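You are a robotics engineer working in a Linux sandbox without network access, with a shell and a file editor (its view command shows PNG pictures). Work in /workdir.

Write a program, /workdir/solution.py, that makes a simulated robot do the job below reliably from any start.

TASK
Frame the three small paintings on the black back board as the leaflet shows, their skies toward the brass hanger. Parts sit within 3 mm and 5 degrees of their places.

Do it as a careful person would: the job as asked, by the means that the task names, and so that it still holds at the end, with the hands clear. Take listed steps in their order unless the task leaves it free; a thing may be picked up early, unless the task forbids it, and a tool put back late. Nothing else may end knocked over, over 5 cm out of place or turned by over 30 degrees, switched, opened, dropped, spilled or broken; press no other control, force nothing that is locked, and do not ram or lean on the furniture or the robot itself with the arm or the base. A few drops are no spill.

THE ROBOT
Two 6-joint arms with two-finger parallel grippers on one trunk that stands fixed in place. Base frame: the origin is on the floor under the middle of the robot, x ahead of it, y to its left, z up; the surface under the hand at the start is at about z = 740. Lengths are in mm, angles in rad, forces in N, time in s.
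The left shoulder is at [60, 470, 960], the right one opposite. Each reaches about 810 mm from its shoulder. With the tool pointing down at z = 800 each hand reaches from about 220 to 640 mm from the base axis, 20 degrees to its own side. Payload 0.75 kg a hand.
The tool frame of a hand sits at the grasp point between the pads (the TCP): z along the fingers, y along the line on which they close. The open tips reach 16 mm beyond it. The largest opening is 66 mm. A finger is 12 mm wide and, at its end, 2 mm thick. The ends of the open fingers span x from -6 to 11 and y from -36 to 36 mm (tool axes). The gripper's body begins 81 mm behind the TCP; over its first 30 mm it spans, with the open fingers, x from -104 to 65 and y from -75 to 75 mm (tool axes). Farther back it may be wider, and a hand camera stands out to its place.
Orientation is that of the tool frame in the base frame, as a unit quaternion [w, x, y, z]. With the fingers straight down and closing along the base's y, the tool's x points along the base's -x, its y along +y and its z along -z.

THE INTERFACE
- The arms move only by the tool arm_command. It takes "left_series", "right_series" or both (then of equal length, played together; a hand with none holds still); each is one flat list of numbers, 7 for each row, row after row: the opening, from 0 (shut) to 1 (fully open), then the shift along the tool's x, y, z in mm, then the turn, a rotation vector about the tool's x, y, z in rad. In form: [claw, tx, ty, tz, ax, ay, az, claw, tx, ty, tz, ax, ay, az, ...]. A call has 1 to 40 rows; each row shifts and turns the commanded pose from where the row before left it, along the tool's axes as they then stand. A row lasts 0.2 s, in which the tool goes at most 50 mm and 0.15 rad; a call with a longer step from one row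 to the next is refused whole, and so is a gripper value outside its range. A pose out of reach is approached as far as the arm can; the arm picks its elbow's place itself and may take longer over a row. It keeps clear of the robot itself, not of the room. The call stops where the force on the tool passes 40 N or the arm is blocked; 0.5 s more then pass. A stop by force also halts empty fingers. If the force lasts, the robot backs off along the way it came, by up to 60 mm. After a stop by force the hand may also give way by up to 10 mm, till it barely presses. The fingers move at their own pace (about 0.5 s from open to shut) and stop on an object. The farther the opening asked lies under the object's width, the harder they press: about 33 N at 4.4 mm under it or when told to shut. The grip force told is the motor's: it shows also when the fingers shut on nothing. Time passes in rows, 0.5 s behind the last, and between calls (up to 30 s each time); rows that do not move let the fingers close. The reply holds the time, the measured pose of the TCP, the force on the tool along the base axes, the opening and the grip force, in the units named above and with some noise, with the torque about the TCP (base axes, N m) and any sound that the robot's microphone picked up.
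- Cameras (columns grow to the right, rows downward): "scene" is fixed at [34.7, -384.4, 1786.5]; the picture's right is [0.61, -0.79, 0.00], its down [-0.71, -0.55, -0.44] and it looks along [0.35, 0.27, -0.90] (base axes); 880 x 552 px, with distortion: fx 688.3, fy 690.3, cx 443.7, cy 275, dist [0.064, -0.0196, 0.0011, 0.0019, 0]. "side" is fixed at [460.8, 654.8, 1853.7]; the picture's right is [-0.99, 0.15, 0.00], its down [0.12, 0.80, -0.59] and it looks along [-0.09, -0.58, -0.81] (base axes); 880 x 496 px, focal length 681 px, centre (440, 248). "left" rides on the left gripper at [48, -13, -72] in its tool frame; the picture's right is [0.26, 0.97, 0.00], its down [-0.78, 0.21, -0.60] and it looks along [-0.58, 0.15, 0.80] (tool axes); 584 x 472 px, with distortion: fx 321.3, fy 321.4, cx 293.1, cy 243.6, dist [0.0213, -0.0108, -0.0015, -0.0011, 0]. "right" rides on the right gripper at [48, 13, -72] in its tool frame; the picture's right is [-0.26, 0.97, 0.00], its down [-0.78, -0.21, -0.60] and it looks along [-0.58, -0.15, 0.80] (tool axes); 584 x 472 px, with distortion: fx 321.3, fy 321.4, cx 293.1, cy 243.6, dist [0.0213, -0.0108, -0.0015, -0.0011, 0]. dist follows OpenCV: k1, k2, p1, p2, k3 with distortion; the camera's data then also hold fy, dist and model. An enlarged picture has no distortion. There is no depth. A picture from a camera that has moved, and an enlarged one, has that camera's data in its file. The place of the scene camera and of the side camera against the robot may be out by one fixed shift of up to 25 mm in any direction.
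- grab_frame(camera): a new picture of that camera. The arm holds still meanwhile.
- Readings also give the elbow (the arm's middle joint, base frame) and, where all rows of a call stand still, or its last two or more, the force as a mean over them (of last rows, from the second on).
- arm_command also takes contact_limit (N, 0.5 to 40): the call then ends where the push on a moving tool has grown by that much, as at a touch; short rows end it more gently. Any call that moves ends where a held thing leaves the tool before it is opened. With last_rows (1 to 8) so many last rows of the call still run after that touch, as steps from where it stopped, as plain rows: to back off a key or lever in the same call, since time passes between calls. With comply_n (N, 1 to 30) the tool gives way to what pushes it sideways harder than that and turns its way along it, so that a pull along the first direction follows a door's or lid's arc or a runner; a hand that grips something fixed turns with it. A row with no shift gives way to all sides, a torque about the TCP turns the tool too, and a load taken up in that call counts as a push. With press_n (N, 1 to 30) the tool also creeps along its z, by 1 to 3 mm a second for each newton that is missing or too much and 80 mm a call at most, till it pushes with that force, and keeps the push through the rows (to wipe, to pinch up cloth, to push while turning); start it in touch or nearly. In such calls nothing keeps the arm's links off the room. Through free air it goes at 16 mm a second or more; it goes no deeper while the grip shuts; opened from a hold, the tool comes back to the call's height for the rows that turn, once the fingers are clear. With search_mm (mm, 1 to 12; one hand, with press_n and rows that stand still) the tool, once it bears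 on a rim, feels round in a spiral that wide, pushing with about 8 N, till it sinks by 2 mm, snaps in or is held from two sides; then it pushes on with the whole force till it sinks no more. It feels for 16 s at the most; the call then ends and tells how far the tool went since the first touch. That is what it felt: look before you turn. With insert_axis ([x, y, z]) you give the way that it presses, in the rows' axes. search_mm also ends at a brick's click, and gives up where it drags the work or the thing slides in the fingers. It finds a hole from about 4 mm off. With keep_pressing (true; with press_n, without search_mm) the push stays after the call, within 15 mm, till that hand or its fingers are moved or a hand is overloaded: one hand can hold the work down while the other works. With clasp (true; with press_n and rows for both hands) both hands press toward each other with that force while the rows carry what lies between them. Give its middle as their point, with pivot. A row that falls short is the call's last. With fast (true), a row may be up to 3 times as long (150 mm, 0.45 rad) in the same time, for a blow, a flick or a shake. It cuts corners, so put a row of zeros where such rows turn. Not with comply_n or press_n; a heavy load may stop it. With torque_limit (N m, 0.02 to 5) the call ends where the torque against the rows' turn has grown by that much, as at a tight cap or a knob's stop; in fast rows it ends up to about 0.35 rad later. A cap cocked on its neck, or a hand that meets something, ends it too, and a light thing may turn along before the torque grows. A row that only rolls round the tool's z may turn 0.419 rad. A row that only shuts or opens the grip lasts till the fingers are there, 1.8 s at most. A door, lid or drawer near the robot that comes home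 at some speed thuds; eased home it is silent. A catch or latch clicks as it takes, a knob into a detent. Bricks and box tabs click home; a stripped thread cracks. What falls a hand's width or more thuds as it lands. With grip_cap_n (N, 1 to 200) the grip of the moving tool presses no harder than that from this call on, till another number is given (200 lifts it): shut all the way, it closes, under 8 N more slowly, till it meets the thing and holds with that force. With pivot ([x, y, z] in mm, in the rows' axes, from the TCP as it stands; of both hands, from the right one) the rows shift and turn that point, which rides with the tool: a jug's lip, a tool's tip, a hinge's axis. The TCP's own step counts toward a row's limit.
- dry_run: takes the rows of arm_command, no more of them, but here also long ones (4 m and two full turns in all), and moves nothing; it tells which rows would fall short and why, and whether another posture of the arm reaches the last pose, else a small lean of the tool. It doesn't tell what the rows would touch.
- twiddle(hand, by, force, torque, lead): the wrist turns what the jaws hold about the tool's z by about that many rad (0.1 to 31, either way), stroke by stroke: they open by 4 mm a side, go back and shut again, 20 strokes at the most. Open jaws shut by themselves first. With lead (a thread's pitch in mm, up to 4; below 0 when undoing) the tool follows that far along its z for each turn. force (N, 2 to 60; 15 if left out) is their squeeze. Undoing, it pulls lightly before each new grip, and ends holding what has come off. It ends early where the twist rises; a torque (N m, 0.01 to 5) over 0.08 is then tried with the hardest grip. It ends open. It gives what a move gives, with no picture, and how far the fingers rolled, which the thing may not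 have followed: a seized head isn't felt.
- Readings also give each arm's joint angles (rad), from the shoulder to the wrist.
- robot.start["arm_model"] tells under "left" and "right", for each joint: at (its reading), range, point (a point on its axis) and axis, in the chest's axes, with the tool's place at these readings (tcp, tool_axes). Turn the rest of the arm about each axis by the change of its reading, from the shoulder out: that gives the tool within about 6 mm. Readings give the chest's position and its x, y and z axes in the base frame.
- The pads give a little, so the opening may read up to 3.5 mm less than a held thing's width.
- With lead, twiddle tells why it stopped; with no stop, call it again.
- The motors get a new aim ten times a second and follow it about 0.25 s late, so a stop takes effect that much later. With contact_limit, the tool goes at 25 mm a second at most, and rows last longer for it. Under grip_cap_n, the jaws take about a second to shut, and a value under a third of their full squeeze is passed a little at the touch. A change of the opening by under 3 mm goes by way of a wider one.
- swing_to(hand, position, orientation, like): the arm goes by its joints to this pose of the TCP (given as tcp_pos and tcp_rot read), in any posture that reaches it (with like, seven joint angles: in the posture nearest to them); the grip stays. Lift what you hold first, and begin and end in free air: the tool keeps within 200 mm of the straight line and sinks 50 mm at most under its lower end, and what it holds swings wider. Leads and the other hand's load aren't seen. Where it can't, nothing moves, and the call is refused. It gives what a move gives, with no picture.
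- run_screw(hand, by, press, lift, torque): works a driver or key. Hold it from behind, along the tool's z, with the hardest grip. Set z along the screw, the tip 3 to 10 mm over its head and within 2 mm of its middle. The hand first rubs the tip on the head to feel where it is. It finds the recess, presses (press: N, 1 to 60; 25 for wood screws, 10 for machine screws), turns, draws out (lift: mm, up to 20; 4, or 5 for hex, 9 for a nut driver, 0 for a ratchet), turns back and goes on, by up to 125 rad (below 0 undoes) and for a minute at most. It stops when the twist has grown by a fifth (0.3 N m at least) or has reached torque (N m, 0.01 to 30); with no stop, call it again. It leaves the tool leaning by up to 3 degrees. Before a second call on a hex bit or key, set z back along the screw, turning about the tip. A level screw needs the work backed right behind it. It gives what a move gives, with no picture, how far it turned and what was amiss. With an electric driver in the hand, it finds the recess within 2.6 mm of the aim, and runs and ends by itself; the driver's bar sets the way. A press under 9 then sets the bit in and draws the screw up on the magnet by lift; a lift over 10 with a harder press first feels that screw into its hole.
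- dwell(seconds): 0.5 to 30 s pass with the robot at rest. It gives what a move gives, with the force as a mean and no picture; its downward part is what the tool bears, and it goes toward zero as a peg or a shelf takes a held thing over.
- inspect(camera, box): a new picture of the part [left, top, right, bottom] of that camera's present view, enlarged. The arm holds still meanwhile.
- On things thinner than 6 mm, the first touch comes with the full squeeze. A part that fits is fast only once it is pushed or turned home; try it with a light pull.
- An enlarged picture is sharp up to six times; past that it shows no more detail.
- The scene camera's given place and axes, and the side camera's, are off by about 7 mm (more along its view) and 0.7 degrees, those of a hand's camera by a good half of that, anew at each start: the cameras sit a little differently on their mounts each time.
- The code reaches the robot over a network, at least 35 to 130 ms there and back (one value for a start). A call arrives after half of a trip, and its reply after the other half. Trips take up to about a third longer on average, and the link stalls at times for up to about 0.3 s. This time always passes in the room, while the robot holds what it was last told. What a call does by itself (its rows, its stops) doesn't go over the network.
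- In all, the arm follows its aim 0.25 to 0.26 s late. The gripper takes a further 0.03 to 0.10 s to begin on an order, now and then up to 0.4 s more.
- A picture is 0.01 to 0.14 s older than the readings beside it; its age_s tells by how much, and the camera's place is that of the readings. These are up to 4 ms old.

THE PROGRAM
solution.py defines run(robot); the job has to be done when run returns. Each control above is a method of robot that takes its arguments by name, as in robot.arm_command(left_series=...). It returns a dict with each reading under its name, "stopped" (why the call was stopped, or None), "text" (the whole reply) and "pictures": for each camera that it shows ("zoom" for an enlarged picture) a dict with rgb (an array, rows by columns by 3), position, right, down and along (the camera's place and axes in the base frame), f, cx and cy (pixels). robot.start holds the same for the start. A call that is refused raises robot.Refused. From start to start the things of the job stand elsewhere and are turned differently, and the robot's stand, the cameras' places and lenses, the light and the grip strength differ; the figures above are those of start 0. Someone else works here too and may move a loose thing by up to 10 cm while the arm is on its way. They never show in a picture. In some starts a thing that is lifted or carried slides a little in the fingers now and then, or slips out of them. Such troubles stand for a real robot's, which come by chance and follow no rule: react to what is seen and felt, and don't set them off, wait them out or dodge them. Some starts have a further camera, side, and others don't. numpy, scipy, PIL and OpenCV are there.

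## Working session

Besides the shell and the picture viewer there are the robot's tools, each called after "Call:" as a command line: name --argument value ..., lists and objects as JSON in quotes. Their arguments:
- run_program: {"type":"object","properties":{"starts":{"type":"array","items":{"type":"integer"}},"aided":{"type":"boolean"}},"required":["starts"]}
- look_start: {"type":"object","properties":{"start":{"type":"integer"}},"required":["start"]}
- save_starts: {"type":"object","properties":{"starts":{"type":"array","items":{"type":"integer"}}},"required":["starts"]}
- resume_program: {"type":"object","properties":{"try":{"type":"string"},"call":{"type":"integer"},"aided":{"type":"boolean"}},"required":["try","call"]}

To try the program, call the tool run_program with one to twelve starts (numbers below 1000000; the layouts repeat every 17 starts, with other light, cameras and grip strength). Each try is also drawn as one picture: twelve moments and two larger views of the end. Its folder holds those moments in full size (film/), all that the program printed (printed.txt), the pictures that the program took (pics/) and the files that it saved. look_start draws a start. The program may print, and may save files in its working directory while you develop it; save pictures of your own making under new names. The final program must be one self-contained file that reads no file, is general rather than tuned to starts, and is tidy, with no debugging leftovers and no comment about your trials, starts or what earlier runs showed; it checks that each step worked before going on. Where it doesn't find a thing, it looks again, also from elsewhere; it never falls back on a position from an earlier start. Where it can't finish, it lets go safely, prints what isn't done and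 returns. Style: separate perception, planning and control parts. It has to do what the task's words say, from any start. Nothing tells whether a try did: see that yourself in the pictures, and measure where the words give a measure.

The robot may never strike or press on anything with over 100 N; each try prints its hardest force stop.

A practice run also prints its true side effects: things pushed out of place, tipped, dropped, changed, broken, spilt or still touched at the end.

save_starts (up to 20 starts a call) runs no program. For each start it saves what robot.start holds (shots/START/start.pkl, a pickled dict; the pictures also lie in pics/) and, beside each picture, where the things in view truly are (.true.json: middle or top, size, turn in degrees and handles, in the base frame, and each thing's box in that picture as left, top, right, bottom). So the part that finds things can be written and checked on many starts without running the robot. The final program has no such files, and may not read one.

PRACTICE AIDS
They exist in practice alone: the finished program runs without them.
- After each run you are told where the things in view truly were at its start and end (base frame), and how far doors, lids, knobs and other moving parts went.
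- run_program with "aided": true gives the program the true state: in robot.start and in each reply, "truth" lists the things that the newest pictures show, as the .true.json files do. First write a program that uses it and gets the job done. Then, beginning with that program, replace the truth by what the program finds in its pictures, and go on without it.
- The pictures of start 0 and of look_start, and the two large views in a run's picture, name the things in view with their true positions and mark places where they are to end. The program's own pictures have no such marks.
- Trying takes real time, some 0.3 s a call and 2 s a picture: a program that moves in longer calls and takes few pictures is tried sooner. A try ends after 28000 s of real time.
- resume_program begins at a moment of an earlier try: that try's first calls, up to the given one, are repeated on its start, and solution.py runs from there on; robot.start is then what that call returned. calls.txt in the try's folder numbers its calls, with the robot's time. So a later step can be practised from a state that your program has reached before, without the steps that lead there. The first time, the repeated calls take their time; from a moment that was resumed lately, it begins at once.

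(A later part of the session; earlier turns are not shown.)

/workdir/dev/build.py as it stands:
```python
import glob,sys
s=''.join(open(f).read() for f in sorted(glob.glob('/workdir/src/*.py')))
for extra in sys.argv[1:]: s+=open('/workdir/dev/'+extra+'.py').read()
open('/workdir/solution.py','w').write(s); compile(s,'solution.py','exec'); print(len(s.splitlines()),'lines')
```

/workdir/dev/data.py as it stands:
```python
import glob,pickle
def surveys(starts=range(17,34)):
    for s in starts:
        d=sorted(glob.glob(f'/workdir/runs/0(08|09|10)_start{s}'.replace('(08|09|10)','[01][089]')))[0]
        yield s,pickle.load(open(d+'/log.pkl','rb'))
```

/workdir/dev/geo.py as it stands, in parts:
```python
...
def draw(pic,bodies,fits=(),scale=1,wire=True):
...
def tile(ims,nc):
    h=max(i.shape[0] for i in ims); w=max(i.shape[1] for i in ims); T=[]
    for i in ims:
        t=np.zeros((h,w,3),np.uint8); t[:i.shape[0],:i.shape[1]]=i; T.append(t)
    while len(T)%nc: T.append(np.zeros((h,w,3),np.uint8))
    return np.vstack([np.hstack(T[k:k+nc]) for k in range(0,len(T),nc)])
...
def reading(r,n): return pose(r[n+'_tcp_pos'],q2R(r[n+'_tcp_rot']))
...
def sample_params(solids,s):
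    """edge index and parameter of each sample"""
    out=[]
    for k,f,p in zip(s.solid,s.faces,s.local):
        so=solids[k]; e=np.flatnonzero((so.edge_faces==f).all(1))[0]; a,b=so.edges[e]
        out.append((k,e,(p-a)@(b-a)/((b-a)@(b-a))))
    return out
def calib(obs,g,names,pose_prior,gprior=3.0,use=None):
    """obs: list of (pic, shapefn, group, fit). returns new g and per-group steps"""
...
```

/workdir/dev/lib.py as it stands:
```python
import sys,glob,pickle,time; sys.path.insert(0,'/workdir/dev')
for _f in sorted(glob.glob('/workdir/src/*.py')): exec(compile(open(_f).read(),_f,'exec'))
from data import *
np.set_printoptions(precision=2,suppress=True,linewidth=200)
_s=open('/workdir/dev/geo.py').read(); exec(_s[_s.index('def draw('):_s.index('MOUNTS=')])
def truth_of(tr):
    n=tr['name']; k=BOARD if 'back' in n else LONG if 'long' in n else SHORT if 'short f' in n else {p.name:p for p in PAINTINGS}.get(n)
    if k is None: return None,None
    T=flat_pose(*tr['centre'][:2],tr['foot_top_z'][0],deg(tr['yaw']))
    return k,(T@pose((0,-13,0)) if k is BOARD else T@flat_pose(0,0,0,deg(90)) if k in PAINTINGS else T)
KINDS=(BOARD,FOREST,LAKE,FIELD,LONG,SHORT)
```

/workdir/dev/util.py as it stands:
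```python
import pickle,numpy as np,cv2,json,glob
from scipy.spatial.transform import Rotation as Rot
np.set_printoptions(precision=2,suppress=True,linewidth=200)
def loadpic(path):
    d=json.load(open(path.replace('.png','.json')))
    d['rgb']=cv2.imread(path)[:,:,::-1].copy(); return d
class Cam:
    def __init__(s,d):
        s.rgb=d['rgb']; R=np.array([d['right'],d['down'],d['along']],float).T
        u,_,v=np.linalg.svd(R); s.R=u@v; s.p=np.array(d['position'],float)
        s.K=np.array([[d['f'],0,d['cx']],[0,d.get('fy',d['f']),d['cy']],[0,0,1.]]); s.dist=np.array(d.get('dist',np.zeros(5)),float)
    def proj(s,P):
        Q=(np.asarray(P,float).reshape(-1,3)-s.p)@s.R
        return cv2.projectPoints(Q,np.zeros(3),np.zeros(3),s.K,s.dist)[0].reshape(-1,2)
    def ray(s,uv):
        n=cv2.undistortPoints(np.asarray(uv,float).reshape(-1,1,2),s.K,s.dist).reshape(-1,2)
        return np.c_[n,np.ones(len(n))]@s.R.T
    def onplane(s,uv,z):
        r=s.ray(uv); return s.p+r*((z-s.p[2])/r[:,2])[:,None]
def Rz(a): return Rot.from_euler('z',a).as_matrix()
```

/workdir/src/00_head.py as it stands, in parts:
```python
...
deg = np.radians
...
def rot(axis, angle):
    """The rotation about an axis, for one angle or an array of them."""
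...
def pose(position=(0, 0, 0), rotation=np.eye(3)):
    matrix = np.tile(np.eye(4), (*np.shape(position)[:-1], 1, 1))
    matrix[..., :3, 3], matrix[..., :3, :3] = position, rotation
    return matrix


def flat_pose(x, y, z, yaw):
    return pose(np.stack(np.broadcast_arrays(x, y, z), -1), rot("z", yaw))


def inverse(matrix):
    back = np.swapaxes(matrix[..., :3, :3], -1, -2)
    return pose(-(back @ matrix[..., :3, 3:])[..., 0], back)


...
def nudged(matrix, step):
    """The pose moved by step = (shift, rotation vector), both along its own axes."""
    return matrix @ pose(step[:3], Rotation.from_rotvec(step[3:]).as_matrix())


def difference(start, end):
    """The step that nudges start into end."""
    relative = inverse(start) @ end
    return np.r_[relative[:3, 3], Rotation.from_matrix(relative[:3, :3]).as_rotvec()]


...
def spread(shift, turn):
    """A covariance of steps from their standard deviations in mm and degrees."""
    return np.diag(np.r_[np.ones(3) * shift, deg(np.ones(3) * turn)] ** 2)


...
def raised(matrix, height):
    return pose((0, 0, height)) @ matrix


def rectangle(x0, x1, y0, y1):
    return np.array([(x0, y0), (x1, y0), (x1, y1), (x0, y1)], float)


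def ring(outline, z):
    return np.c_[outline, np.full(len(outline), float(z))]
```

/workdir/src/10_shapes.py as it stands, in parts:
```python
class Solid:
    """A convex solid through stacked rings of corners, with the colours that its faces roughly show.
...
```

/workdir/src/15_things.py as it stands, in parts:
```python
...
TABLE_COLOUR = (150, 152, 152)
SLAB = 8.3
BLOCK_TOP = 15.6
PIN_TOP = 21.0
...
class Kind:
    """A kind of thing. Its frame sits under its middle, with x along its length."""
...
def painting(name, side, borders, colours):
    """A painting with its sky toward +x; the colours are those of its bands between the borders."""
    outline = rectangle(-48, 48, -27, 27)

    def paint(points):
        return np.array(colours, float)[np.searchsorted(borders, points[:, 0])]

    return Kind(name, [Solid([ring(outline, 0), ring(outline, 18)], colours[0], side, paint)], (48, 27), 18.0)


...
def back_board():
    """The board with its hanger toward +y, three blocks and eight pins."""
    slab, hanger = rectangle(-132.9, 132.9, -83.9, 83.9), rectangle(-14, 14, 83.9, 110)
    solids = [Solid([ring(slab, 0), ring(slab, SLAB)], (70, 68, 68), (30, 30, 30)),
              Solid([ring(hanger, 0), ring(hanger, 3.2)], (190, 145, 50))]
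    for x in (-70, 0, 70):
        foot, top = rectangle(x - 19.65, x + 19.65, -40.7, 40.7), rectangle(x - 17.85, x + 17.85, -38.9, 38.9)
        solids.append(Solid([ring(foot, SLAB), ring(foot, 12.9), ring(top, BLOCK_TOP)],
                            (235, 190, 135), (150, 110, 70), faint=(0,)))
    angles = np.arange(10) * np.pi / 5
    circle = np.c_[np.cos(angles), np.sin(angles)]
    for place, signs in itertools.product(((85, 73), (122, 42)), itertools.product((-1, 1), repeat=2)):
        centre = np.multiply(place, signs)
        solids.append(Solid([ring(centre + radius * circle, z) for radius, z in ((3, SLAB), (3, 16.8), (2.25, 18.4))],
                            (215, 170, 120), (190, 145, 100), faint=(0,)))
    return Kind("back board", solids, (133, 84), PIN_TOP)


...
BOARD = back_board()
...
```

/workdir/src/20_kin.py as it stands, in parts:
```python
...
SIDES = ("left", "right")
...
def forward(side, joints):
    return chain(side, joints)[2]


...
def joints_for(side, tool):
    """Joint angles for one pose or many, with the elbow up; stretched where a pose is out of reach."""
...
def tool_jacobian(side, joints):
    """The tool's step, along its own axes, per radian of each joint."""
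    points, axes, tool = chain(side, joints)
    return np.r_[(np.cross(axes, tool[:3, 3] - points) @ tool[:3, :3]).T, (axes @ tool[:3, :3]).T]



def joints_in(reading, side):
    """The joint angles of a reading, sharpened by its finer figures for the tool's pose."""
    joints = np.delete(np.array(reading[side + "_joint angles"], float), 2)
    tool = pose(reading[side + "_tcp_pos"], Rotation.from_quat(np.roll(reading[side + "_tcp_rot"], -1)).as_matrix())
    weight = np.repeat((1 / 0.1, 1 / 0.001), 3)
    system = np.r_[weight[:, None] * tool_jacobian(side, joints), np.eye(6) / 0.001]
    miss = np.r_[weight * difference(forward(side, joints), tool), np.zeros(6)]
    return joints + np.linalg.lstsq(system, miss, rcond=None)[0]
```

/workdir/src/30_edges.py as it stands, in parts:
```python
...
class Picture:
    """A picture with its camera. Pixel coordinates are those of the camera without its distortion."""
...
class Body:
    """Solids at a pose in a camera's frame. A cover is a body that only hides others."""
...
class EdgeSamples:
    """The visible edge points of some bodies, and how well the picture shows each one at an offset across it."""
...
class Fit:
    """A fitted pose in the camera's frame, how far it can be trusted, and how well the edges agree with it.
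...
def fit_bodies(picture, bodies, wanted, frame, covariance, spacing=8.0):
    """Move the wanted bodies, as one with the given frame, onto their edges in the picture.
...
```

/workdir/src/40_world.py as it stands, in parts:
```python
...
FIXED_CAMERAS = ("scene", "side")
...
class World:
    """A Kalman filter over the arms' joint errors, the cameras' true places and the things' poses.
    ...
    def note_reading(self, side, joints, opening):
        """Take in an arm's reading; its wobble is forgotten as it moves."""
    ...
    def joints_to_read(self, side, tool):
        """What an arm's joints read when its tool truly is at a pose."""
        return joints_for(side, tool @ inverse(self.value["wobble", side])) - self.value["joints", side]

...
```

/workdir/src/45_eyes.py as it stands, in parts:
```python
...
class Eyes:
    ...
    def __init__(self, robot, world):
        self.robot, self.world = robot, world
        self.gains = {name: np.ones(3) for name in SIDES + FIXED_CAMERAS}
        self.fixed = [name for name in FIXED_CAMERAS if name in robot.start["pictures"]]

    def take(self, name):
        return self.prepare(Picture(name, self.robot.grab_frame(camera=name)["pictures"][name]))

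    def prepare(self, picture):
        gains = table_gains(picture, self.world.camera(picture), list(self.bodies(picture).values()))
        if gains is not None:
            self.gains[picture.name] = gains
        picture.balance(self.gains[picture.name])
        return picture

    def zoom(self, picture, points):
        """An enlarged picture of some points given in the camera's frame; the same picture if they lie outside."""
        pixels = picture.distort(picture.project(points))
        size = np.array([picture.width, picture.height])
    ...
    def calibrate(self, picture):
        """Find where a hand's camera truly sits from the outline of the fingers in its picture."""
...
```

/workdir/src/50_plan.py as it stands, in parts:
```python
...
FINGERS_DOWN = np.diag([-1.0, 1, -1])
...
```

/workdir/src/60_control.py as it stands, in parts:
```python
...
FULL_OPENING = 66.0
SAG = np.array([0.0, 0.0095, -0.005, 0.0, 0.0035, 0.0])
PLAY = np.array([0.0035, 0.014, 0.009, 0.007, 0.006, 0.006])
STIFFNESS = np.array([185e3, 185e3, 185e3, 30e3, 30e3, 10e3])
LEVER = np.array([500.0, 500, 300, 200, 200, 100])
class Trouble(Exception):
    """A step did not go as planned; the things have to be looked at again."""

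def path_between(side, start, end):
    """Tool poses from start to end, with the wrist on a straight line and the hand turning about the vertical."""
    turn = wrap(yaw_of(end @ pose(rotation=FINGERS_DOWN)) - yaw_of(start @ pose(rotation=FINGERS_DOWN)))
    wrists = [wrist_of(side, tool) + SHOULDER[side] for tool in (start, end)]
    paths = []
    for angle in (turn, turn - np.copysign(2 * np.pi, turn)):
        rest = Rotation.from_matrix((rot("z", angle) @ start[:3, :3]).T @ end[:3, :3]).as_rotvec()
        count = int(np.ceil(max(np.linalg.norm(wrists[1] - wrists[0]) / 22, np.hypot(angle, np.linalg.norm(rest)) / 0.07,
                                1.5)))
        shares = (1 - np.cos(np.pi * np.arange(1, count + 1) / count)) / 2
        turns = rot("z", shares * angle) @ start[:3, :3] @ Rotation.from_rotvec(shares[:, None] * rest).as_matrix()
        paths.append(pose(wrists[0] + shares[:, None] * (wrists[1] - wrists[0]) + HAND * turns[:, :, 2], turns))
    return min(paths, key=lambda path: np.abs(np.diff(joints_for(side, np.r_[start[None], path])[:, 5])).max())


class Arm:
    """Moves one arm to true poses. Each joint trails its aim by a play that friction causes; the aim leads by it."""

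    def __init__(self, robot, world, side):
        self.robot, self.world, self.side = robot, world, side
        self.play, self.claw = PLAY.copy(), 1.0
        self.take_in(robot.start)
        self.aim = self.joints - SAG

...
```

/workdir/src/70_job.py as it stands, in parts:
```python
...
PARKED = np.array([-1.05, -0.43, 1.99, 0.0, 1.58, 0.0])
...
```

View /workdir/v/a.png

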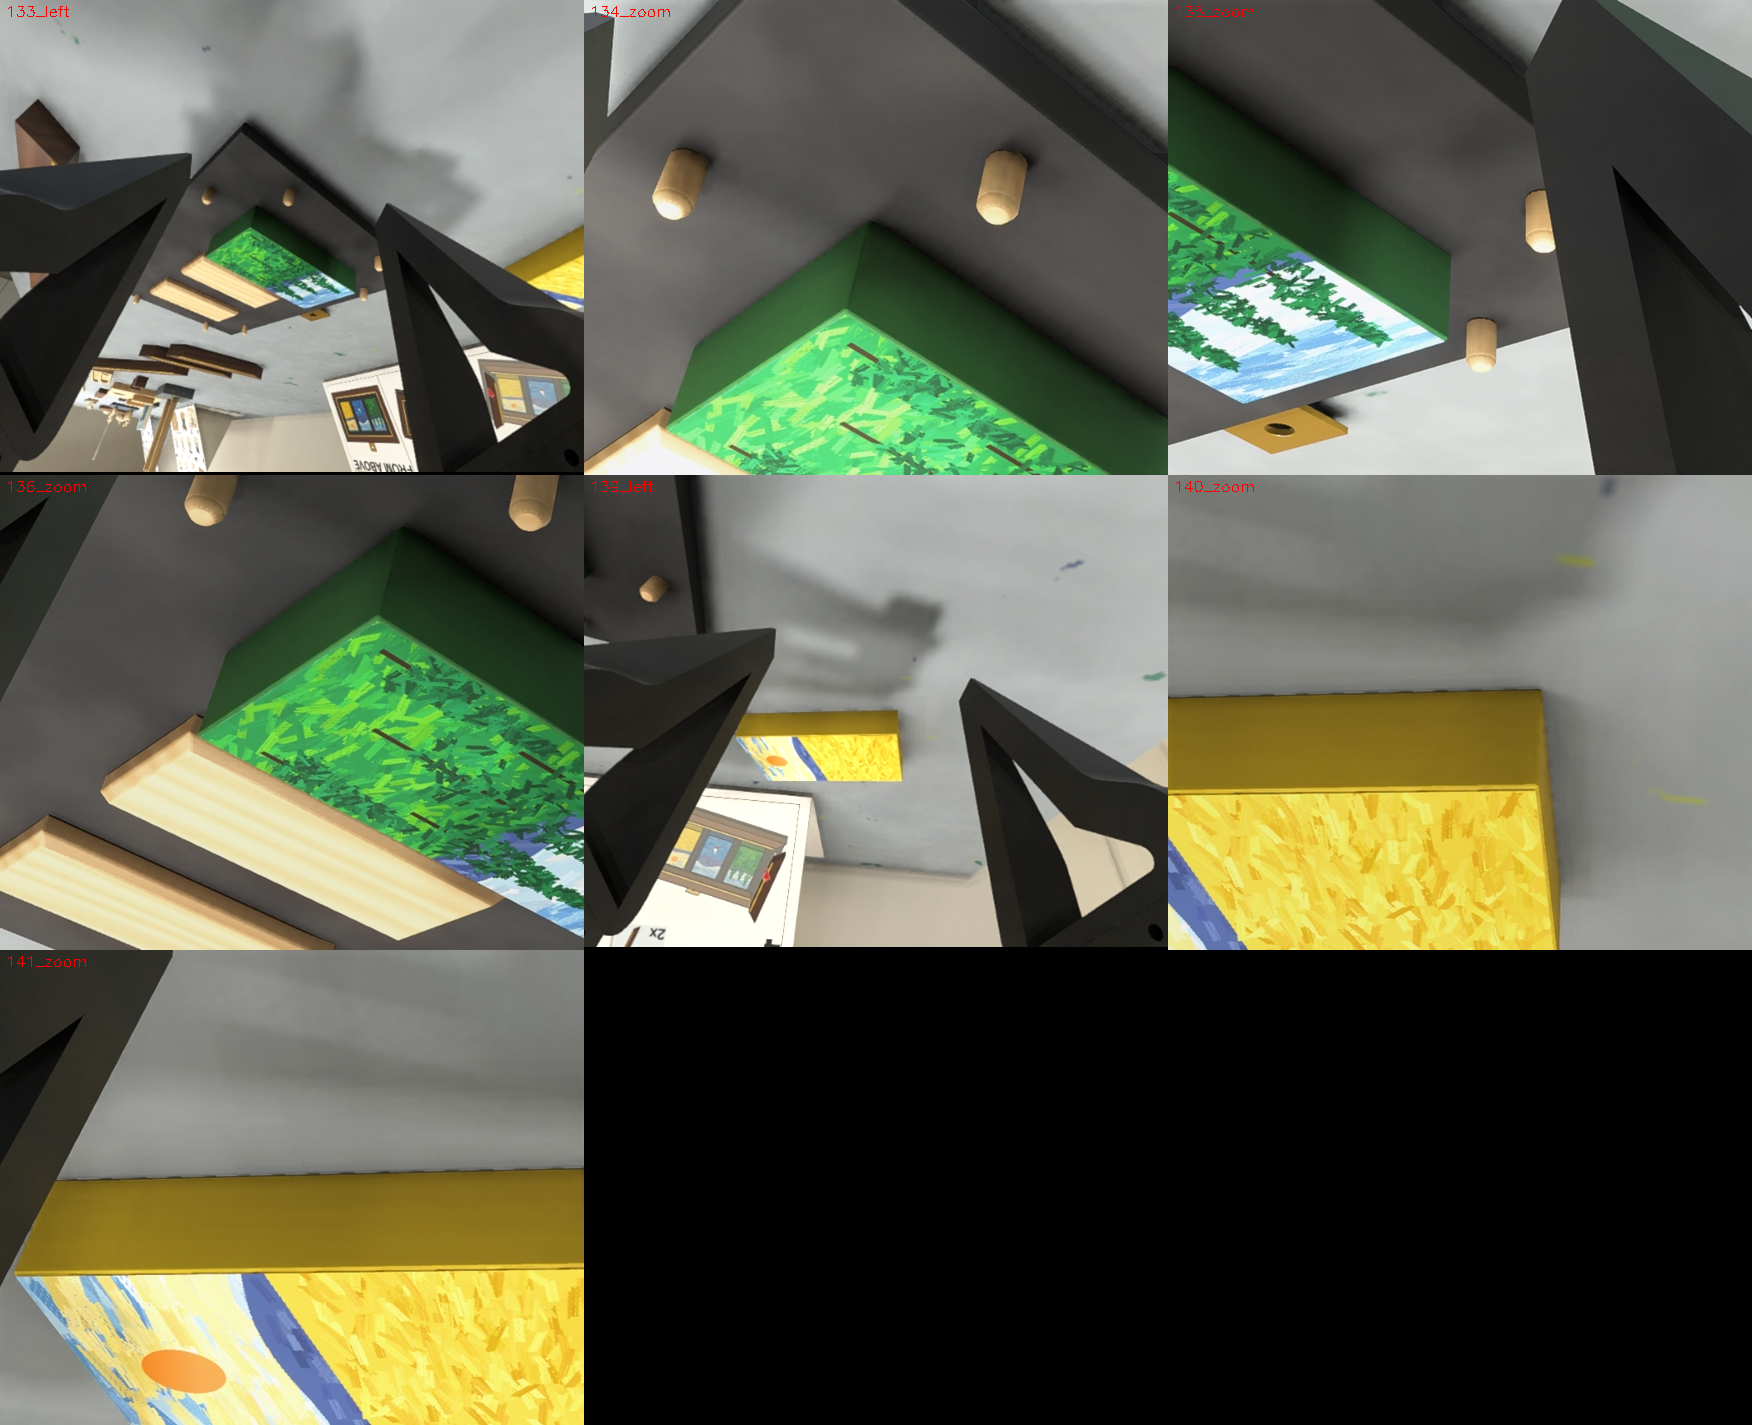

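```bash
cd /workdir && sed -n 58,110p dev/geo.py | cut -c1-220; sed -n 1,34p dev/geo.py | cut -c1-200 | grep -n "def "; cat dev/mont.py | head -20
```

```text
        'right':pose((48.4,12.9,-72.9),Rotation.from_rotvec([-0.4477,-0.5830,1.7601]).as_matrix())}
def sample_params(solids,s):
    """edge index and parameter of each sample"""
    out=[]
    for k,f,p in zip(s.solid,s.faces,s.local):
        so=solids[k]; e=np.flatnonzero((so.edge_faces==f).all(1))[0]; a,b=so.edges[e]
        out.append((k,e,(p-a)@(b-a)/((b-a)@(b-a))))
    return out
def calib(obs,g,names,pose_prior,gprior=3.0,use=None):
    """obs: list of (pic, shapefn, group, fit). returns new g and per-group steps"""
    groups=sorted(set(o[2] for o in obs)); n=len(names); N=n+6*len(groups); H=np.zeros((N,N)); b=np.zeros(N); res=[]
    for pic,fn,grp,fit in obs:
        s=fit.samples; so=fn(g); sp=sample_params(so,s)
        pts=lambda so:np.array([so[k].edges[e][0]*(1-t)+so[k].edges[e][1]*t for k,e,t in sp])
        off=lambda so:((pic.project(apply(fit.at,pts(so)))-s.pixels)*s.normal).sum(1)
        o0=off(so); J=np.zeros((len(o0),N))
        for i,nm in enumerate(names):
            g2=dict(g); g2[nm]+=0.05; J[:,i]=(off(fn(g2))-o0)/0.05
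        k=n+6*groups.index(grp); J[:,k:k+6]=s.sensitivity(pic,fit.at)
        offs,q=s.peaks(); miss=offs-o0[:,None]; j=(q*np.exp(-0.5*(miss/2.5)**2)).argmax(1); r=miss[np.arange(len(j)),j]; qq=q[np.arange(len(j)),j]
        w=s.weight*qq/(1+(r/calib.width)**2)**2
        if use is not None: w=w*use(so,s,sp)
        H+=(J*w[:,None]).T@J; b+=J.T@(w*r); res+=list(r[w>0.05])
    H[:n,:n]+=np.eye(n)/gprior**2
    for i,grp in enumerate(groups):
        k=n+6*i; P,m=pose_prior(grp); H[k:k+6,k:k+6]+=P; b[k:k+6]+=P@m
    x=np.linalg.solve(H,b); sd=np.sqrt(np.diag(np.linalg.inv(H)))
    g=dict(g)
    for i,nm in enumerate(names): g[nm]+=x[i]
    print('rms',np.sqrt(np.mean(np.square(res))).round(3),'med',np.median(np.abs(res)).round(3),len(res),' '.join(f'{nm}={g[nm]:.2f}({sd[i]:.2f})' for i,nm in enumerate(names)))
    return g,{grp:x[n+6*i:n+6*i+6] for i,grp in enumerate(groups)}
calib.width=2.0
10:def board(g):
21:def moulding(g,half=None):
23:    def trap(y0,y1,e=0): return np.array([(-h+e+(y0+w),y0),(h-e-(y0+w),y0),(h-e-(y1+w),y1),(-h+e+(y1+w),y1)])
26:def fingers(g,width):
import sys,cv2,numpy as np
out=sys.argv[1]; nc=int(sys.argv[2]); fs=sys.argv[3:]
ims=[cv2.imread(f) for f in fs]
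h=max(i.shape[0] for i in ims); w=max(i.shape[1] for i in ims)
T=[]
for f,i in zip(fs,ims):
    t=np.zeros((h,w,3),np.uint8); t[:i.shape[0],:i.shape[1]]=i
    cv2.putText(t,f.split('/')[-1][:-4],(5,16),0,0.5,(0,0,255),1); T.append(t)
while len(T)%nc: T.append(np.zeros((h,w,3),np.uint8))
cv2.imwrite(out,np.vstack([np.hstack(T[k:k+nc]) for k in range(0,len(T),nc)]))
```

```bash
cd /workdir && cat >> dev/lib.py <<'E'
exec(_s[_s.index('def sample_params('):])
import json
def load_pic(path,name=None):
    d=json.load(open(path[:-4]+'.json')); d=d.get('camera',d)
    d['rgb']=cv2.imread(path)[:,:,::-1]; return Picture(name or path.split('_')[-1][:-4],d)
E
cat runs/015_start17/pics/134_zoom.json | tr -d ' \n' | head -c 500; echo
cat > dev/s1.py <<'E'
from lib import *
P=[load_pic(f'runs/015_start17/pics/{n}.png') for n in ('133_left','134_zoom','135_zoom','136_zoom')]
def shape(g):
    so=BOARD.solids[:2]+BOARD.solids[3:5]
    a=np.arange(10)*np.pi/5; c=np.c_[np.cos(a),np.sin(a)]
    for place, signs in itertools.product(((85, 73), (122, 42)), itertools.product((-1, 1), repeat=2)):
        so=so+[Solid([ring(np.multiply(place,signs)+r*c,z) for r,z in ((g['r'],SLAB),(g['r'],g['z1']),(g['r2'],g['z2']))],(235,200,150),(190,145,100),faint=(0,))]
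    o=lambda e:rectangle(-70+g['dx']-27+e,-70+g['dx']+27-e,g['dy']-48+e,g['dy']+48-e)
    z=g['dz']+SLAB
    return so+[Solid([ring(o(0),z),ring(o(0),z+g['h'])],(70,140,80),(27,66,32)),Solid([ring(o(g['rim']),z+g['h']),ring(o(g['rim']),z+g['h']+0.2)],(110,220,110),(27,66,32),faint=(0,))]
g=dict(r=3,z1=17.5,r2=1.5,z2=20.5,dx=0,dy=0,dz=2.5,h=17.8,rim=0.6)
B=flat_pose(419,-49,740,deg(-102))@pose((0,-13,0)); at=inverse(P[0].told)@B
f=fit_bodies(P[0],[Body(shape(g),at)],[0],at,spread(12,3),5); at=f.at; print(f.support)
for it in range(8):
    obs=[]
    for p in P:
        e=EdgeSamples(p,[Body(shape(g),at)],[0],8.0,5.0); f=Fit(at); f.samples=e; obs.append((p,shape,0,f))
    calib.width=3 if it<4 else 1.5
    g,st=calib(obs,g,list(g),lambda grp:(np.eye(6)*1e-3,np.zeros(6))); at=nudged(at,st[0])
cv2.imwrite('v/a.png',tile([draw(p,[Body(shape(g),at)],scale=1.5) for p in P[1:3]],2))
E
python3 dev/s1.py
```

```text
{"position":[342.9,195.5,871.5],"right":[0.8859,0.4541,-0.094],"down":[0.3205,-0.453,0.8319],"along":[0.3352,-0.7672,-0.5469],"f":1288.2,"cx":433.4,"cy":375.4,"age_s":0.036}
0.6591472782193145
rms 1.728 med 1.143 1624 r=3.03(0.02) z1=16.88(0.06) r2=1.45(0.07) z2=19.23(0.12) dx=0.26(0.15) dy=0.45(0.08) dz=0.43(0.17) h=18.50(0.09) rim=0.83(0.12)
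rms 1.457 med 0.518 1859 r=3.06(0.02) z1=16.59(0.05) r2=1.81(0.08) z2=18.50(0.09) dx=0.42(0.11) dy=0.67(0.06) dz=-0.13(0.11) h=18.42(0.05) rim=0.85(0.10)
rms 1.366 med 0.436 1906 r=3.08(0.02) z1=16.43(0.05) r2=1.94(0.03) z2=18.35(0.04) dx=0.40(0.10) dy=0.72(0.06) dz=-0.26(0.11) h=18.22(0.06) rim=0.68(0.09)
rms 1.121 med 0.359 1884 r=3.08(0.02) z1=16.39(0.05) r2=1.96(0.03) z2=18.34(0.04) dx=0.22(0.09) dy=0.55(0.06) dz=-0.03(0.27) h=17.90(0.26) rim=0.47(0.08)
rms 0.704 med 0.336 1881 r=3.09(0.02) z1=16.37(0.05) r2=1.94(0.03) z2=18.36(0.04) dx=0.28(0.11) dy=0.57(0.06) dz=-0.01(0.11) h=17.82(0.06) rim=0.25(0.06)
rms 0.729 med 0.326 1965 r=3.09(0.02) z1=16.35(0.05) r2=1.93(0.03) z2=18.35(0.04) dx=0.32(0.11) dy=0.64(0.06) dz=-0.10(0.11) h=17.85(0.05) rim=0.03(0.04)
rms 0.829 med 0.277 2006 r=3.09(0.02) z1=16.34(0.05) r2=1.93(0.03) z2=18.33(0.04) dx=0.42(0.11) dy=0.68(0.06) dz=-0.21(0.12) h=17.81(0.07) rim=-0.17(0.03)
rms 0.657 med 0.277 1949 r=3.09(0.02) z1=16.34(0.05) r2=1.93(0.03) z2=18.34(0.04) dx=0.42(0.10) dy=0.67(0.06) dz=-0.22(0.28) h=17.77(0.27) rim=-0.28(0.03)
```

View /workdir/v/a.png

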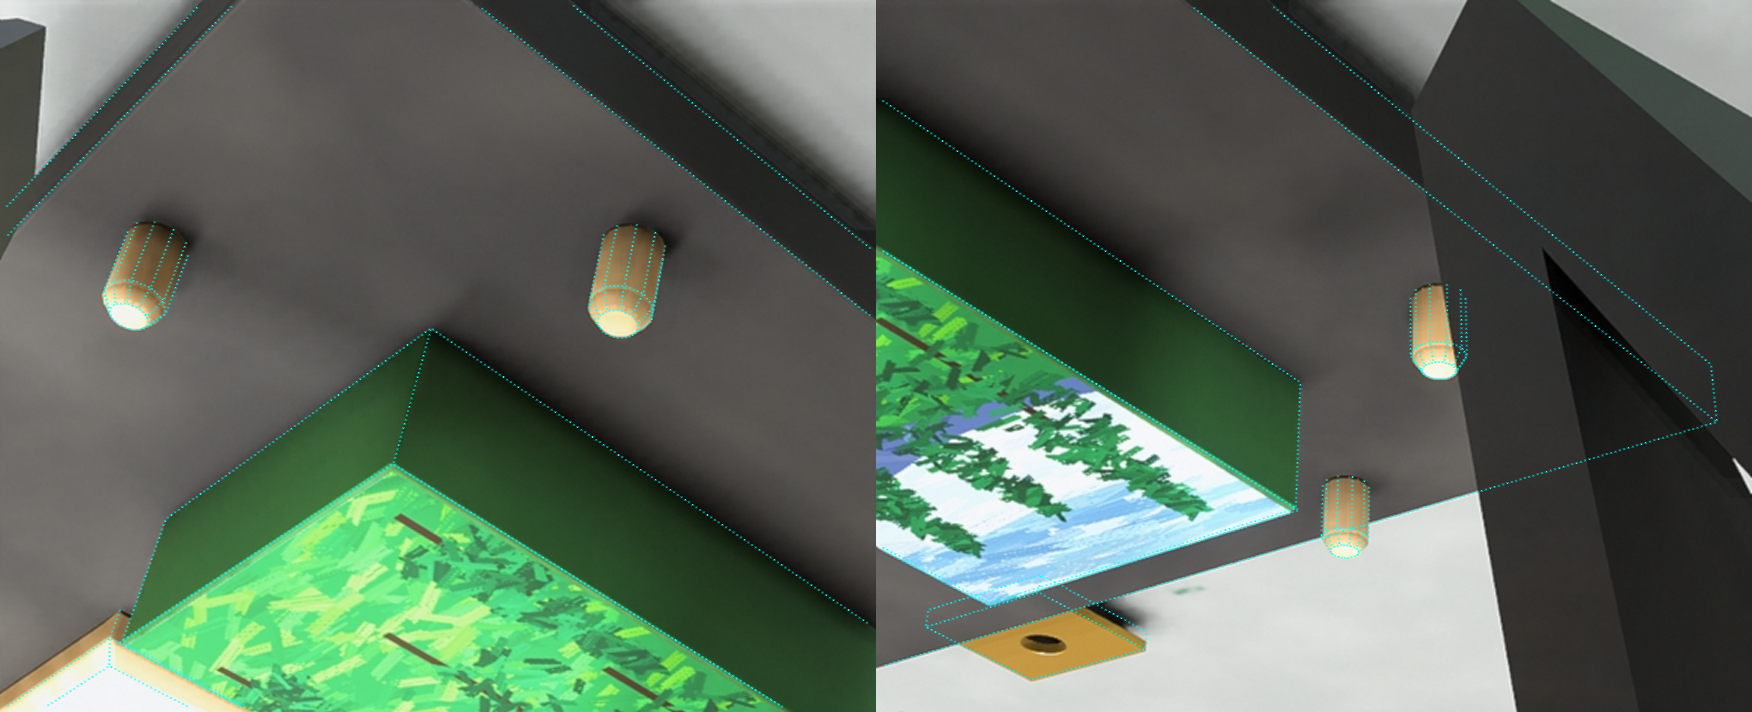

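```bash
cd /workdir
python3 - <<'E'
p='src/15_things.py'; s=open(p).read()
s=s.replace("SLAB = 8.3\nBLOCK_TOP = 15.6","SLAB = 11.0\nBLOCK_TOP = 18.3")
s=s.replace('''    outline = rectangle(-48, 48, -27, 27)

    def paint(points):
        return np.array(colours, float)[np.searchsorted(borders, points[:, 0])]

    return Kind(name, [Solid([ring(outline, 0), ring(outline, 18)], colours[0], side, paint)], (48, 27), 18.0)
''','''    box, canvas = rectangle(-48, 48, -27, 27), rectangle(-47.4, 47.4, -26.4, 26.4)

    def paint(points):
        return np.array(colours, float)[np.searchsorted(borders, points[:, 0])]

    return Kind(name, [Solid([ring(box, 0), ring(box, 17.85)], 1.9 * np.array(side), side),
                       Solid([ring(canvas, 17.85), ring(canvas, 18)], colours[0], side, paint, faint=(0,))],
                (48, 27), 18.0)
''')
s=s.replace('''    solids = [Solid([ring(slab, 0), ring(slab, SLAB)], (70, 68, 68), (30, 30, 30)),
              Solid([ring(hanger, 0), ring(hanger, 3.2)], (190, 145, 50))]''','''    solids = [Solid([ring(slab, 1.5), ring(slab, SLAB)], (70, 68, 68), (30, 30, 30), faint=(0,)),
              Solid([ring(hanger, 2.8), ring(hanger, 5.9)], (190, 145, 50))]''')
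s=s.replace("ring(foot, 12.9)","ring(foot, 15.6)")
s=s.replace("((3, SLAB), (3, 16.8), (2.25, 18.4))","((3, SLAB), (3, 19), (2, PIN_TOP))")
open(p,'w').write(s)

p='src/20_kin.py'; s=open(p).read()
a=s.index("\ndef joints_in")
s=s[:a]+'''def sharpened(side, joints, tool):
    """Joint angles made more exact by the finer figures for the tool's pose."""
    weight = np.repeat((1 / 0.1, 1 / 0.001), 3)
    system = np.r_[weight[:, None] * tool_jacobian(side, joints), np.eye(6) / 0.002]
    miss = np.r_[weight * difference(forward(side, joints), tool), np.zeros(6)]
    return joints + np.linalg.lstsq(system, miss, rcond=None)[0]


def joints_in(reading, side):
    tool = pose(reading[side + "_tcp_pos"], Rotation.from_quat(np.roll(reading[side + "_tcp_rot"], -1)).as_matrix())
    return sharpened(side, np.delete(np.array(reading[side + "_joint angles"], float), 2), tool)
'''
open(p,'w').write(s)

p='src/45_eyes.py'; s=open(p).read()
s=s.replace('''        self.fixed = [name for name in FIXED_CAMERAS if name in robot.start["pictures"]]

    def take(self, name):
        return self.prepare(Picture(name, self.robot.grab_frame(camera=name)["pictures"][name]))
''','''        self.fixed = [name for name in FIXED_CAMERAS if name in robot.start["pictures"]]
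        self.tool_in_camera = {}
        for side in SIDES:
            picture = self.prepare(Picture(side, robot.start["pictures"][side]))
            self.tool_in_camera[side] = inverse(picture.told) @ forward(side, world.read_joints[side])
            self.calibrate(picture)

    def take(self, name):
        """A new picture. That of a hand also tells where the arm has come to rest since its last reading."""
        world, picture = self.world, Picture(name, self.robot.grab_frame(camera=name)["pictures"][name])
        if name in SIDES:
            tool = picture.told @ self.tool_in_camera[name]
            world.note_reading(name, sharpened(name, world.read_joints[name], tool), world.opening[name])
        return self.prepare(picture)
''')
open(p,'w').write(s)

p='src/60_control.py'; s=open(p).read()
s=s.replace('''SAG = np.array([0.0, 0.0095, -0.005, 0.0, 0.0035, 0.0])
PLAY = np.array([0.0035, 0.014, 0.009, 0.007, 0.006, 0.006])
''','''SAG = np.array([0.0, 0.011, -0.006, 0.0, 0.004, 0.0])
PLAY = np.array([0.004, 0.015, 0.007, 0.005, 0.005, 0.005])
RUN_UP = np.array([0.005, 0.012, 0.008, 0.007, 0.008, 0.008])
''')
a=s.index("class Arm:")
s=s[:a]+'''def eased(count):
    return (1 - np.cos(np.pi * np.arange(1, count + 1) / count)) / 2


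class Arm:
    """Moves one arm to true poses. Each joint trails its aim by a play that friction causes; the aim leads by it.

    The heading is set while all joints trail as they do when the tool goes down, which makes moves repeatable.
    """

    def __init__(self, robot, world, side):
        self.robot, self.world, self.side = robot, world, side
        self.claw, self.heading = 1.0, None
        self.take_in(robot.start)
        self.aim = self.joints - SAG

    @property
    def tool(self):
        return self.world.tool(self.side)

    @property
    def joints(self):
        return self.world.read_joints[self.side]

    @property
    def opening(self):
        return self.world.opening[self.side]

    def take_in(self, reading):
        self.world.note_reading(self.side, joints_in(reading, self.side), reading[self.side + "_gripper_width"])

    def send(self, aims):
        """Command a series of joint aims. A stop raises Trouble."""
        rows, last = [], self.aim
        for aim in aims:
            count = int(np.ceil(max(np.abs(difference(forward(self.side, last), forward(self.side, aim)))
                                    / np.repeat((27.0, 0.08), 3)) + 1e-9))
            tools = [forward(self.side, joints) for joints in np.linspace(last, aim, count + 1)]
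            rows += [[self.claw, *difference(a, b).tolist()] for a, b in zip(tools, tools[1:])]
            last = aim
        self.aim = last
        for first in range(0, len(rows), 40):
            reply = self.robot.arm_command(**{self.side + "_series": sum(rows[first:first + 40], [])})
            self.take_in(reply)
            if reply["stopped"]:
                self.aim, self.heading = self.joints - SAG, None
                raise Trouble(f"the {self.side} arm was stopped: {reply['stopped']}")

    def follow(self, tools, free=True):
        """Go through true tool poses. A long move in free air also shows where the aim stands."""
        start = last = self.joints
        lead, aims, self.heading = np.clip(self.aim + SAG - start, -PLAY, PLAY), [], None
        for goal in self.world.joints_to_read(self.side, np.asarray(tools)):
            moving = np.abs(goal - last) * LEVER > 0.3
            lead, last = np.where(moving, np.copysign(PLAY, goal - last), lead), np.where(moving, goal, last)
            aims.append(last - SAG + lead)
        self.send(aims)
        if free:
            self.aim = self.aim + np.where(np.abs(last - start) > 0.05, 0.7, 0.0) * (self.joints - last)

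    def travel(self, tool):
        self.follow(path_between(self.side, self.tool, tool))

    def miss(self, tool, reach):
        """How far the tool is from a pose: sideways, counting its turn about the vertical at a reach, and in height."""
        shift, turn = tool[:3, 3] - self.tool[:3, 3], tool[:3, :3] @ difference(self.tool, tool)[3:]
        return np.hypot(np.hypot(*shift[:2]), reach * turn[2]), max(abs(shift[2]), reach * np.hypot(*turn[:2]))

    def shifted_aim(self, tool, turning=False):
        """The aim moved by what the tool lacks of a pose. Turning is apart, as the arm takes turns in coarse steps."""
        aim, now = forward(self.side, self.aim), forward(self.side, self.joints)
        goal = forward(self.side, self.world.joints_to_read(self.side, tool))
        axes = goal[:3, :3] @ now[:3, :3].T @ aim[:3, :3] if turning else aim[:3, :3]
        return joints_for(self.side, pose(aim[:3, 3] + goal[:3, 3] - now[:3, 3], axes))

    def approach(self, tool, reach):
        """Come down to a pose after a short run-up of all joints."""
        goal = self.world.joints_to_read(self.side, tool)
        if self.heading is None:
            self.heading = np.sign(self.world.joints_to_read(self.side, raised(tool, -5)) - goal + 1e-9)
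            aim = goal - SAG + self.heading * PLAY
        else:
            turn = tool[:3, :3] @ difference(self.tool, tool)[3:]
            aim = self.shifted_aim(tool, reach * max(abs(turn[2]), np.hypot(*turn[:2]) / 2) > 0.45)
        back = aim - self.heading * (2 * PLAY + RUN_UP)
        self.send([(self.aim + back) / 2, back, back] + [aim - self.heading * RUN_UP * share for share in (1, 0.4, 0.1, 0)])

    def settle(self, tool, tolerance, reach=40.0, tries=4):
        """Approach a pose till the tool is within a tolerance sideways, and within twice that in height."""
        for _ in range(tries):
            sideways, height = self.miss(tool, reach)
            if self.heading is not None and sideways < tolerance and height < max(2 * tolerance, 1.5):
                return
            self.approach(tool, reach)

    def sink(self, depth):
        """Go on straight down from an approach."""
        aim = self.shifted_aim(raised(self.tool, -depth))
        self.send(self.aim + eased(2 + int(depth / 4))[:, None] * (aim - self.aim))

    def push(self, force):
        """Lead the joints so far that the tool bears down with about this force."""
        down = self.tool[:3, :3].T @ (0, 0, -force)
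        extra = tool_jacobian(self.side, self.joints)[:3].T @ down / STIFFNESS
        lead = np.clip(self.aim + SAG - self.joints, -PLAY, PLAY)
        self.send([self.joints - SAG + np.where(np.abs(extra) > 0.3 * PLAY, np.copysign(PLAY, extra), lead) + extra])

    def relax(self):
        """Take back any push: aim where the arm is."""
        self.heading = None
        self.send([self.joints - SAG])

    def grip(self, opening):
        self.claw = float(np.clip(opening / FULL_OPENING, 0, 1))
        self.send([self.aim] * 2)

    def swing(self, joints):
        """Go by the joints to a posture in free air."""
        count = int(np.ceil(np.abs(joints - self.joints).max() / 0.06)) + 1
        self.heading = None
        self.send(self.aim + eased(count)[:, None] * (joints - SAG - self.aim))
'''
e=s[s.index("def eased"):s.index("class Arm:")]; s=s.replace(e,""); s=s.replace("def path_between",e+"def path_between")
s=s.replace("shares = (1 - np.cos(np.pi * np.arange(1, count + 1) / count)) / 2\n        turns","shares = eased(count)\n        turns")
open(p,'w').write(s)
E
cat > dev/exp1.py <<'E'

def run(robot):
    np.set_printoptions(precision=1, suppress=True, linewidth=200); out = open("log.txt", "w")
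    world = World(); arms = {s: Arm(robot, world, s) for s in SIDES}; g = np.random.default_rng(0)
    for side, other, y in (("left", "right", 1), ("right", "left", -1)):
        arms[other].swing(PARKED); arm = arms[side]
        for (x, yy, yaw, lean) in ((400, 40, -0.3, 0), (330, 200, 1.0, 0), (470, 0, -0.6, -0.35), (300, 0, 0.8, 0.1)):
            T = pose((x, y * yy, 830), rot("z", y * yaw) @ FINGERS_DOWN @ rot("y", lean))
            def err(T): return np.r_[arm.tool[:3, 3] - T[:3, 3], 1000 * T[:3, :3] @ difference(T, arm.tool)[3:]]
            arm.travel(raised(T, 30)); print(side, x, yy, "travel", err(raised(T, 30)), file=out)
            for k in range(4): arm.approach(T, 85); print("   ", err(T), file=out)
            for k in range(2):
                T = pose(np.r_[g.uniform(-1.5, 1.5, 2), 0]) @ T; arm.approach(T, 85); print("   shift", err(T), file=out)
            for d in (5, 5, 5):
                T = raised(arm.tool, -d); arm.sink(d); print("   sink", err(T), file=out)
            arm.travel(raised(T, 100))
E
python3 dev/build.py exp1
```

```text
1596 lines
```

Call:
run_program --starts '[18]' --aided true

```text
start 18: the program ran to its end; ended at 211 s after 92 calls; force stops 0; side effects: none; picture: runs/016_start18/film.png
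truly, at the start (base frame, mm): back board middle [498.0, -74.0, 750.0], turned -5.0 degrees; forest painting middle [579.0, 124.0, 749.0], turned -86.0 degrees; lake painting middle [332.0, 124.0, 749.0], turned 72.0 degrees; field painting middle [575.0, 284.0, 749.0], turned 54.0 degrees; long frame moulding middle [298.0, -64.0, 751.0], turned -99.0 degrees; long frame moulding middle [585.0, -449.0, 751.0], turned 2.0 degrees; short frame moulding middle [442.0, -237.0, 751.0], turned 17.0 degrees; short frame moulding middle [368.0, -341.0, 751.0], turned -10.0 degrees
truly, at the end (base frame, mm): back board middle [498.0, -74.0, 750.0], turned -5.0 degrees; forest painting middle [579.0, 124.0, 749.0], turned -86.0 degrees; lake painting middle [332.0, 124.0, 749.0], turned 72.0 degrees; field painting middle [575.0, 284.0, 749.0], turned 54.0 degrees; long frame moulding middle [298.0, -64.0, 751.0], turned -99.0 degrees; long frame moulding middle [585.0, -449.0, 751.0], turned 2.0 degrees; short frame moulding middle [442.0, -237.0, 751.0], turned 17.0 degrees; short frame moulding middle [368.0, -341.0, 751.0], turned -10.0 degrees
```

```bash
cd /workdir && cat runs/016_start18/log.txt
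```

```text
left 400 40 travel [ 2.3  0.6 -5.4  8.9  1.7 -0.9]
    [-4.3 -0.  -1.1 -0.5  4.8  4.7]
    [ 0.6  0.8 -0.4 -0.9  8.   1.1]
    [ 1.2  0.9  0.1 -1.5  6.4  0.7]
    [ 0.3 -1.7 -0.9  3.   3.7  3. ]
   shift [ 0.3 -1.5  0.6  4.3  3.4 -1.1]
   shift [-0.8  0.  -0.9  0.5  6.7  2.5]
   sink [ 0.1 -0.1  1.8  0.6  1.7  0.1]
   sink [-1.1  1.  -0.1  0.2  0.2 -0.1]
   sink [-0.  -0.1 -1.4  2.3  1.8 -0. ]
left 330 200 travel [-0.8 -1.4  1.5 -7.  -4.  -1.3]
    [-2.  -1.  -0.9 -5.4 -0.5 10.4]
    [ 0.9  1.9 -0.4 -1.3  1.8 -3.2]
    [-1.3 -2.3 -0.5 -1.1  4.8 -1.4]
    [ 0.   1.5  1.1 -4.1  0.7 -5.7]
   shift [-0.8 -0.1 -1.6  4.2  3.9  1. ]
   shift [ 0.8  0.3  1.5  1.2  0.6 -1.1]
   sink [-0.5 -0.3  1.  -1.2 -0.3 -0.1]
   sink [-0.4  0.4 -1.5  1.6  1.  -0.1]
   sink [ 0.3 -0.5  1.1 -1.7 -1.2  0. ]
left 470 0 travel [-3.8 -1.  -5.6  9.5 14.9 -1.4]
    [-1.2  2.7 -5.7  3.5  0.5  6.3]
    [ 1.3 -1.7  5.1 -2.8 -4.7 -0.4]
    [ 0.   1.7 -4.   2.9  1.9 -6.1]
    [ 1.9 -1.   3.3 -7.6 -5.2  3.5]
   shift [-1.4  1.2 -2.4 -1.   2.   6.5]
   shift [ 0.5 -0.8  0.  -2.  -2.5 -0.2]
   sink [-0.3  0.2  0.2  3.4  2.5 -1.4]
   sink [ 0.  -0.3  2.5 -2.8 -2.9  1.2]
   sink [-0.2 -0.4 -0.6  2.3  1.2 -1.8]
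left 300 0 travel [ 2.8 -0.2  2.8 -1.7 -4.9  4.9]
    [ 0.5  1.7 -1.   0.1 -2.4 -1.4]
    [ 0.9 -0.8 -0.6 -0.2 -4.6 -4.2]
    [-1.3 -0.1  1.6 -0.1 -2.2 -4.4]
    [ 0.4  2.1 -1.9  6.2  0.9 -0.7]
   shift [-0.6 -2.1  0.6  2.1 -3.9 -6.2]
   shift [ 1.4  0.3  1.7 -1.3 -3.8  1.4]
   sink [-0.9 -0.6 -0.1  1.1  1.7 -1.6]
   sink [-0.1 -0.4  0.1 -1.  -1.6 -0.1]
   sink [-0.5  1.3  0.2  1.1  1.6  0.4]
right 400 40 travel [  1.1  -1.9  -5.5 -15.    6.5  -0.6]
    [-0.8 -1.3 -2.7 -4.3  0.  -0.9]
    [-0.8  0.4  0.4 -0.4  4.  -0.9]
    [ 1.6  1.2  0.2  4.9  1.9 -4.8]
    [-0.8 -1.5 -2.5 -5.   2.5 -4.7]
   shift [ 0.1  1.   1.  -2.3  1.7 -2.9]
   shift [ 0.1 -0.7  1.9 -1.4 -3.7 -4.6]
   sink [-0.1 -0.  -0.3  0.1 -0.   0. ]
   sink [-1.3 -0.1 -3.7 -3.7  9.6 -2. ]
   sink [ 0.7  1.1  3.4  6.6 -3.7 -0.1]
right 330 200 travel [ 2.2 -0.5  2.4  4.8 -9.1 -1.4]
    [-2.5  1.9 -2.4  2.2 -0.1 -1.2]
    [-0.3 -1.2  0.8  1.7  1.   1.1]
    [-0.3  0.4 -0.6  2.2 -0.4  1.5]
    [ 1.7  0.5  1.7  2.2 -0.6 -1.3]
   shift [-0.7 -0.7  0.1  2.5  0.8  1.1]
   shift [ 0.2 -0.1 -0.2  1.1  1.6  1. ]
   sink [-0.8  0.1 -0.6 -1.3  2.7  0. ]
   sink [ 0.1  0.3  0.5  1.1 -2.1  0.2]
   sink [ 0.4  0.3 -0.1  0.1 -0.2 -0. ]
right 470 0 travel [-1.1  3.9 -4.9 -3.9 -0.   6.4]
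    [-2.2 -0.7 -4.2 -5.5  3.8 -2.4]
    [ 2.8 -0.4  0.4 -3.7  5.7 -4.4]
    [-0.8 -0.3  0.9 -2.3  4.7 -2.6]
    [-0.5  0.6 -0.9 -3.4  1.7 -0.4]
   shift [ 1.3 -1.7 -1.8 -7.3  2.3 -0.7]
   shift [-2.2  1.   0.1 -9.2  7.8 -2.9]
   sink [ 0.4  0.3  2.8  0.5 -2.7 -0.4]
   sink [-0.7 -0.5 -3.5 -6.5  5.   1.4]
   sink [ 0.8  1.3  0.9  4.2 -3.4  0.8]
right 300 0 travel [ 1.4 -0.8 -2.   1.9  1.4 -2.8]
    [  1.    1.5  -0.1   4.3 -10.7   5.6]
    [-0.9 -0.5  0.2 -0.2  2.5  0.1]
    [ 0.3  0.6 -0.2 -1.3  3.4 -5.8]
    [-0.4  0.5  0.2  2.7  4.9  4.5]
   shift [ 1.7 -0.7  0.3  1.   4.4  0.5]
   shift [-0.9 -0.9 -0.7 -1.9  3.4  0.4]
   sink [ 0.2  0.4  1.   0.2 -0.3  1.7]
   sink [-0.7 -0.9 -0.2  0.1  0.   0.3]
   sink [-0.2 -0.1  0.9  1.4 -0.6  0.1]
```

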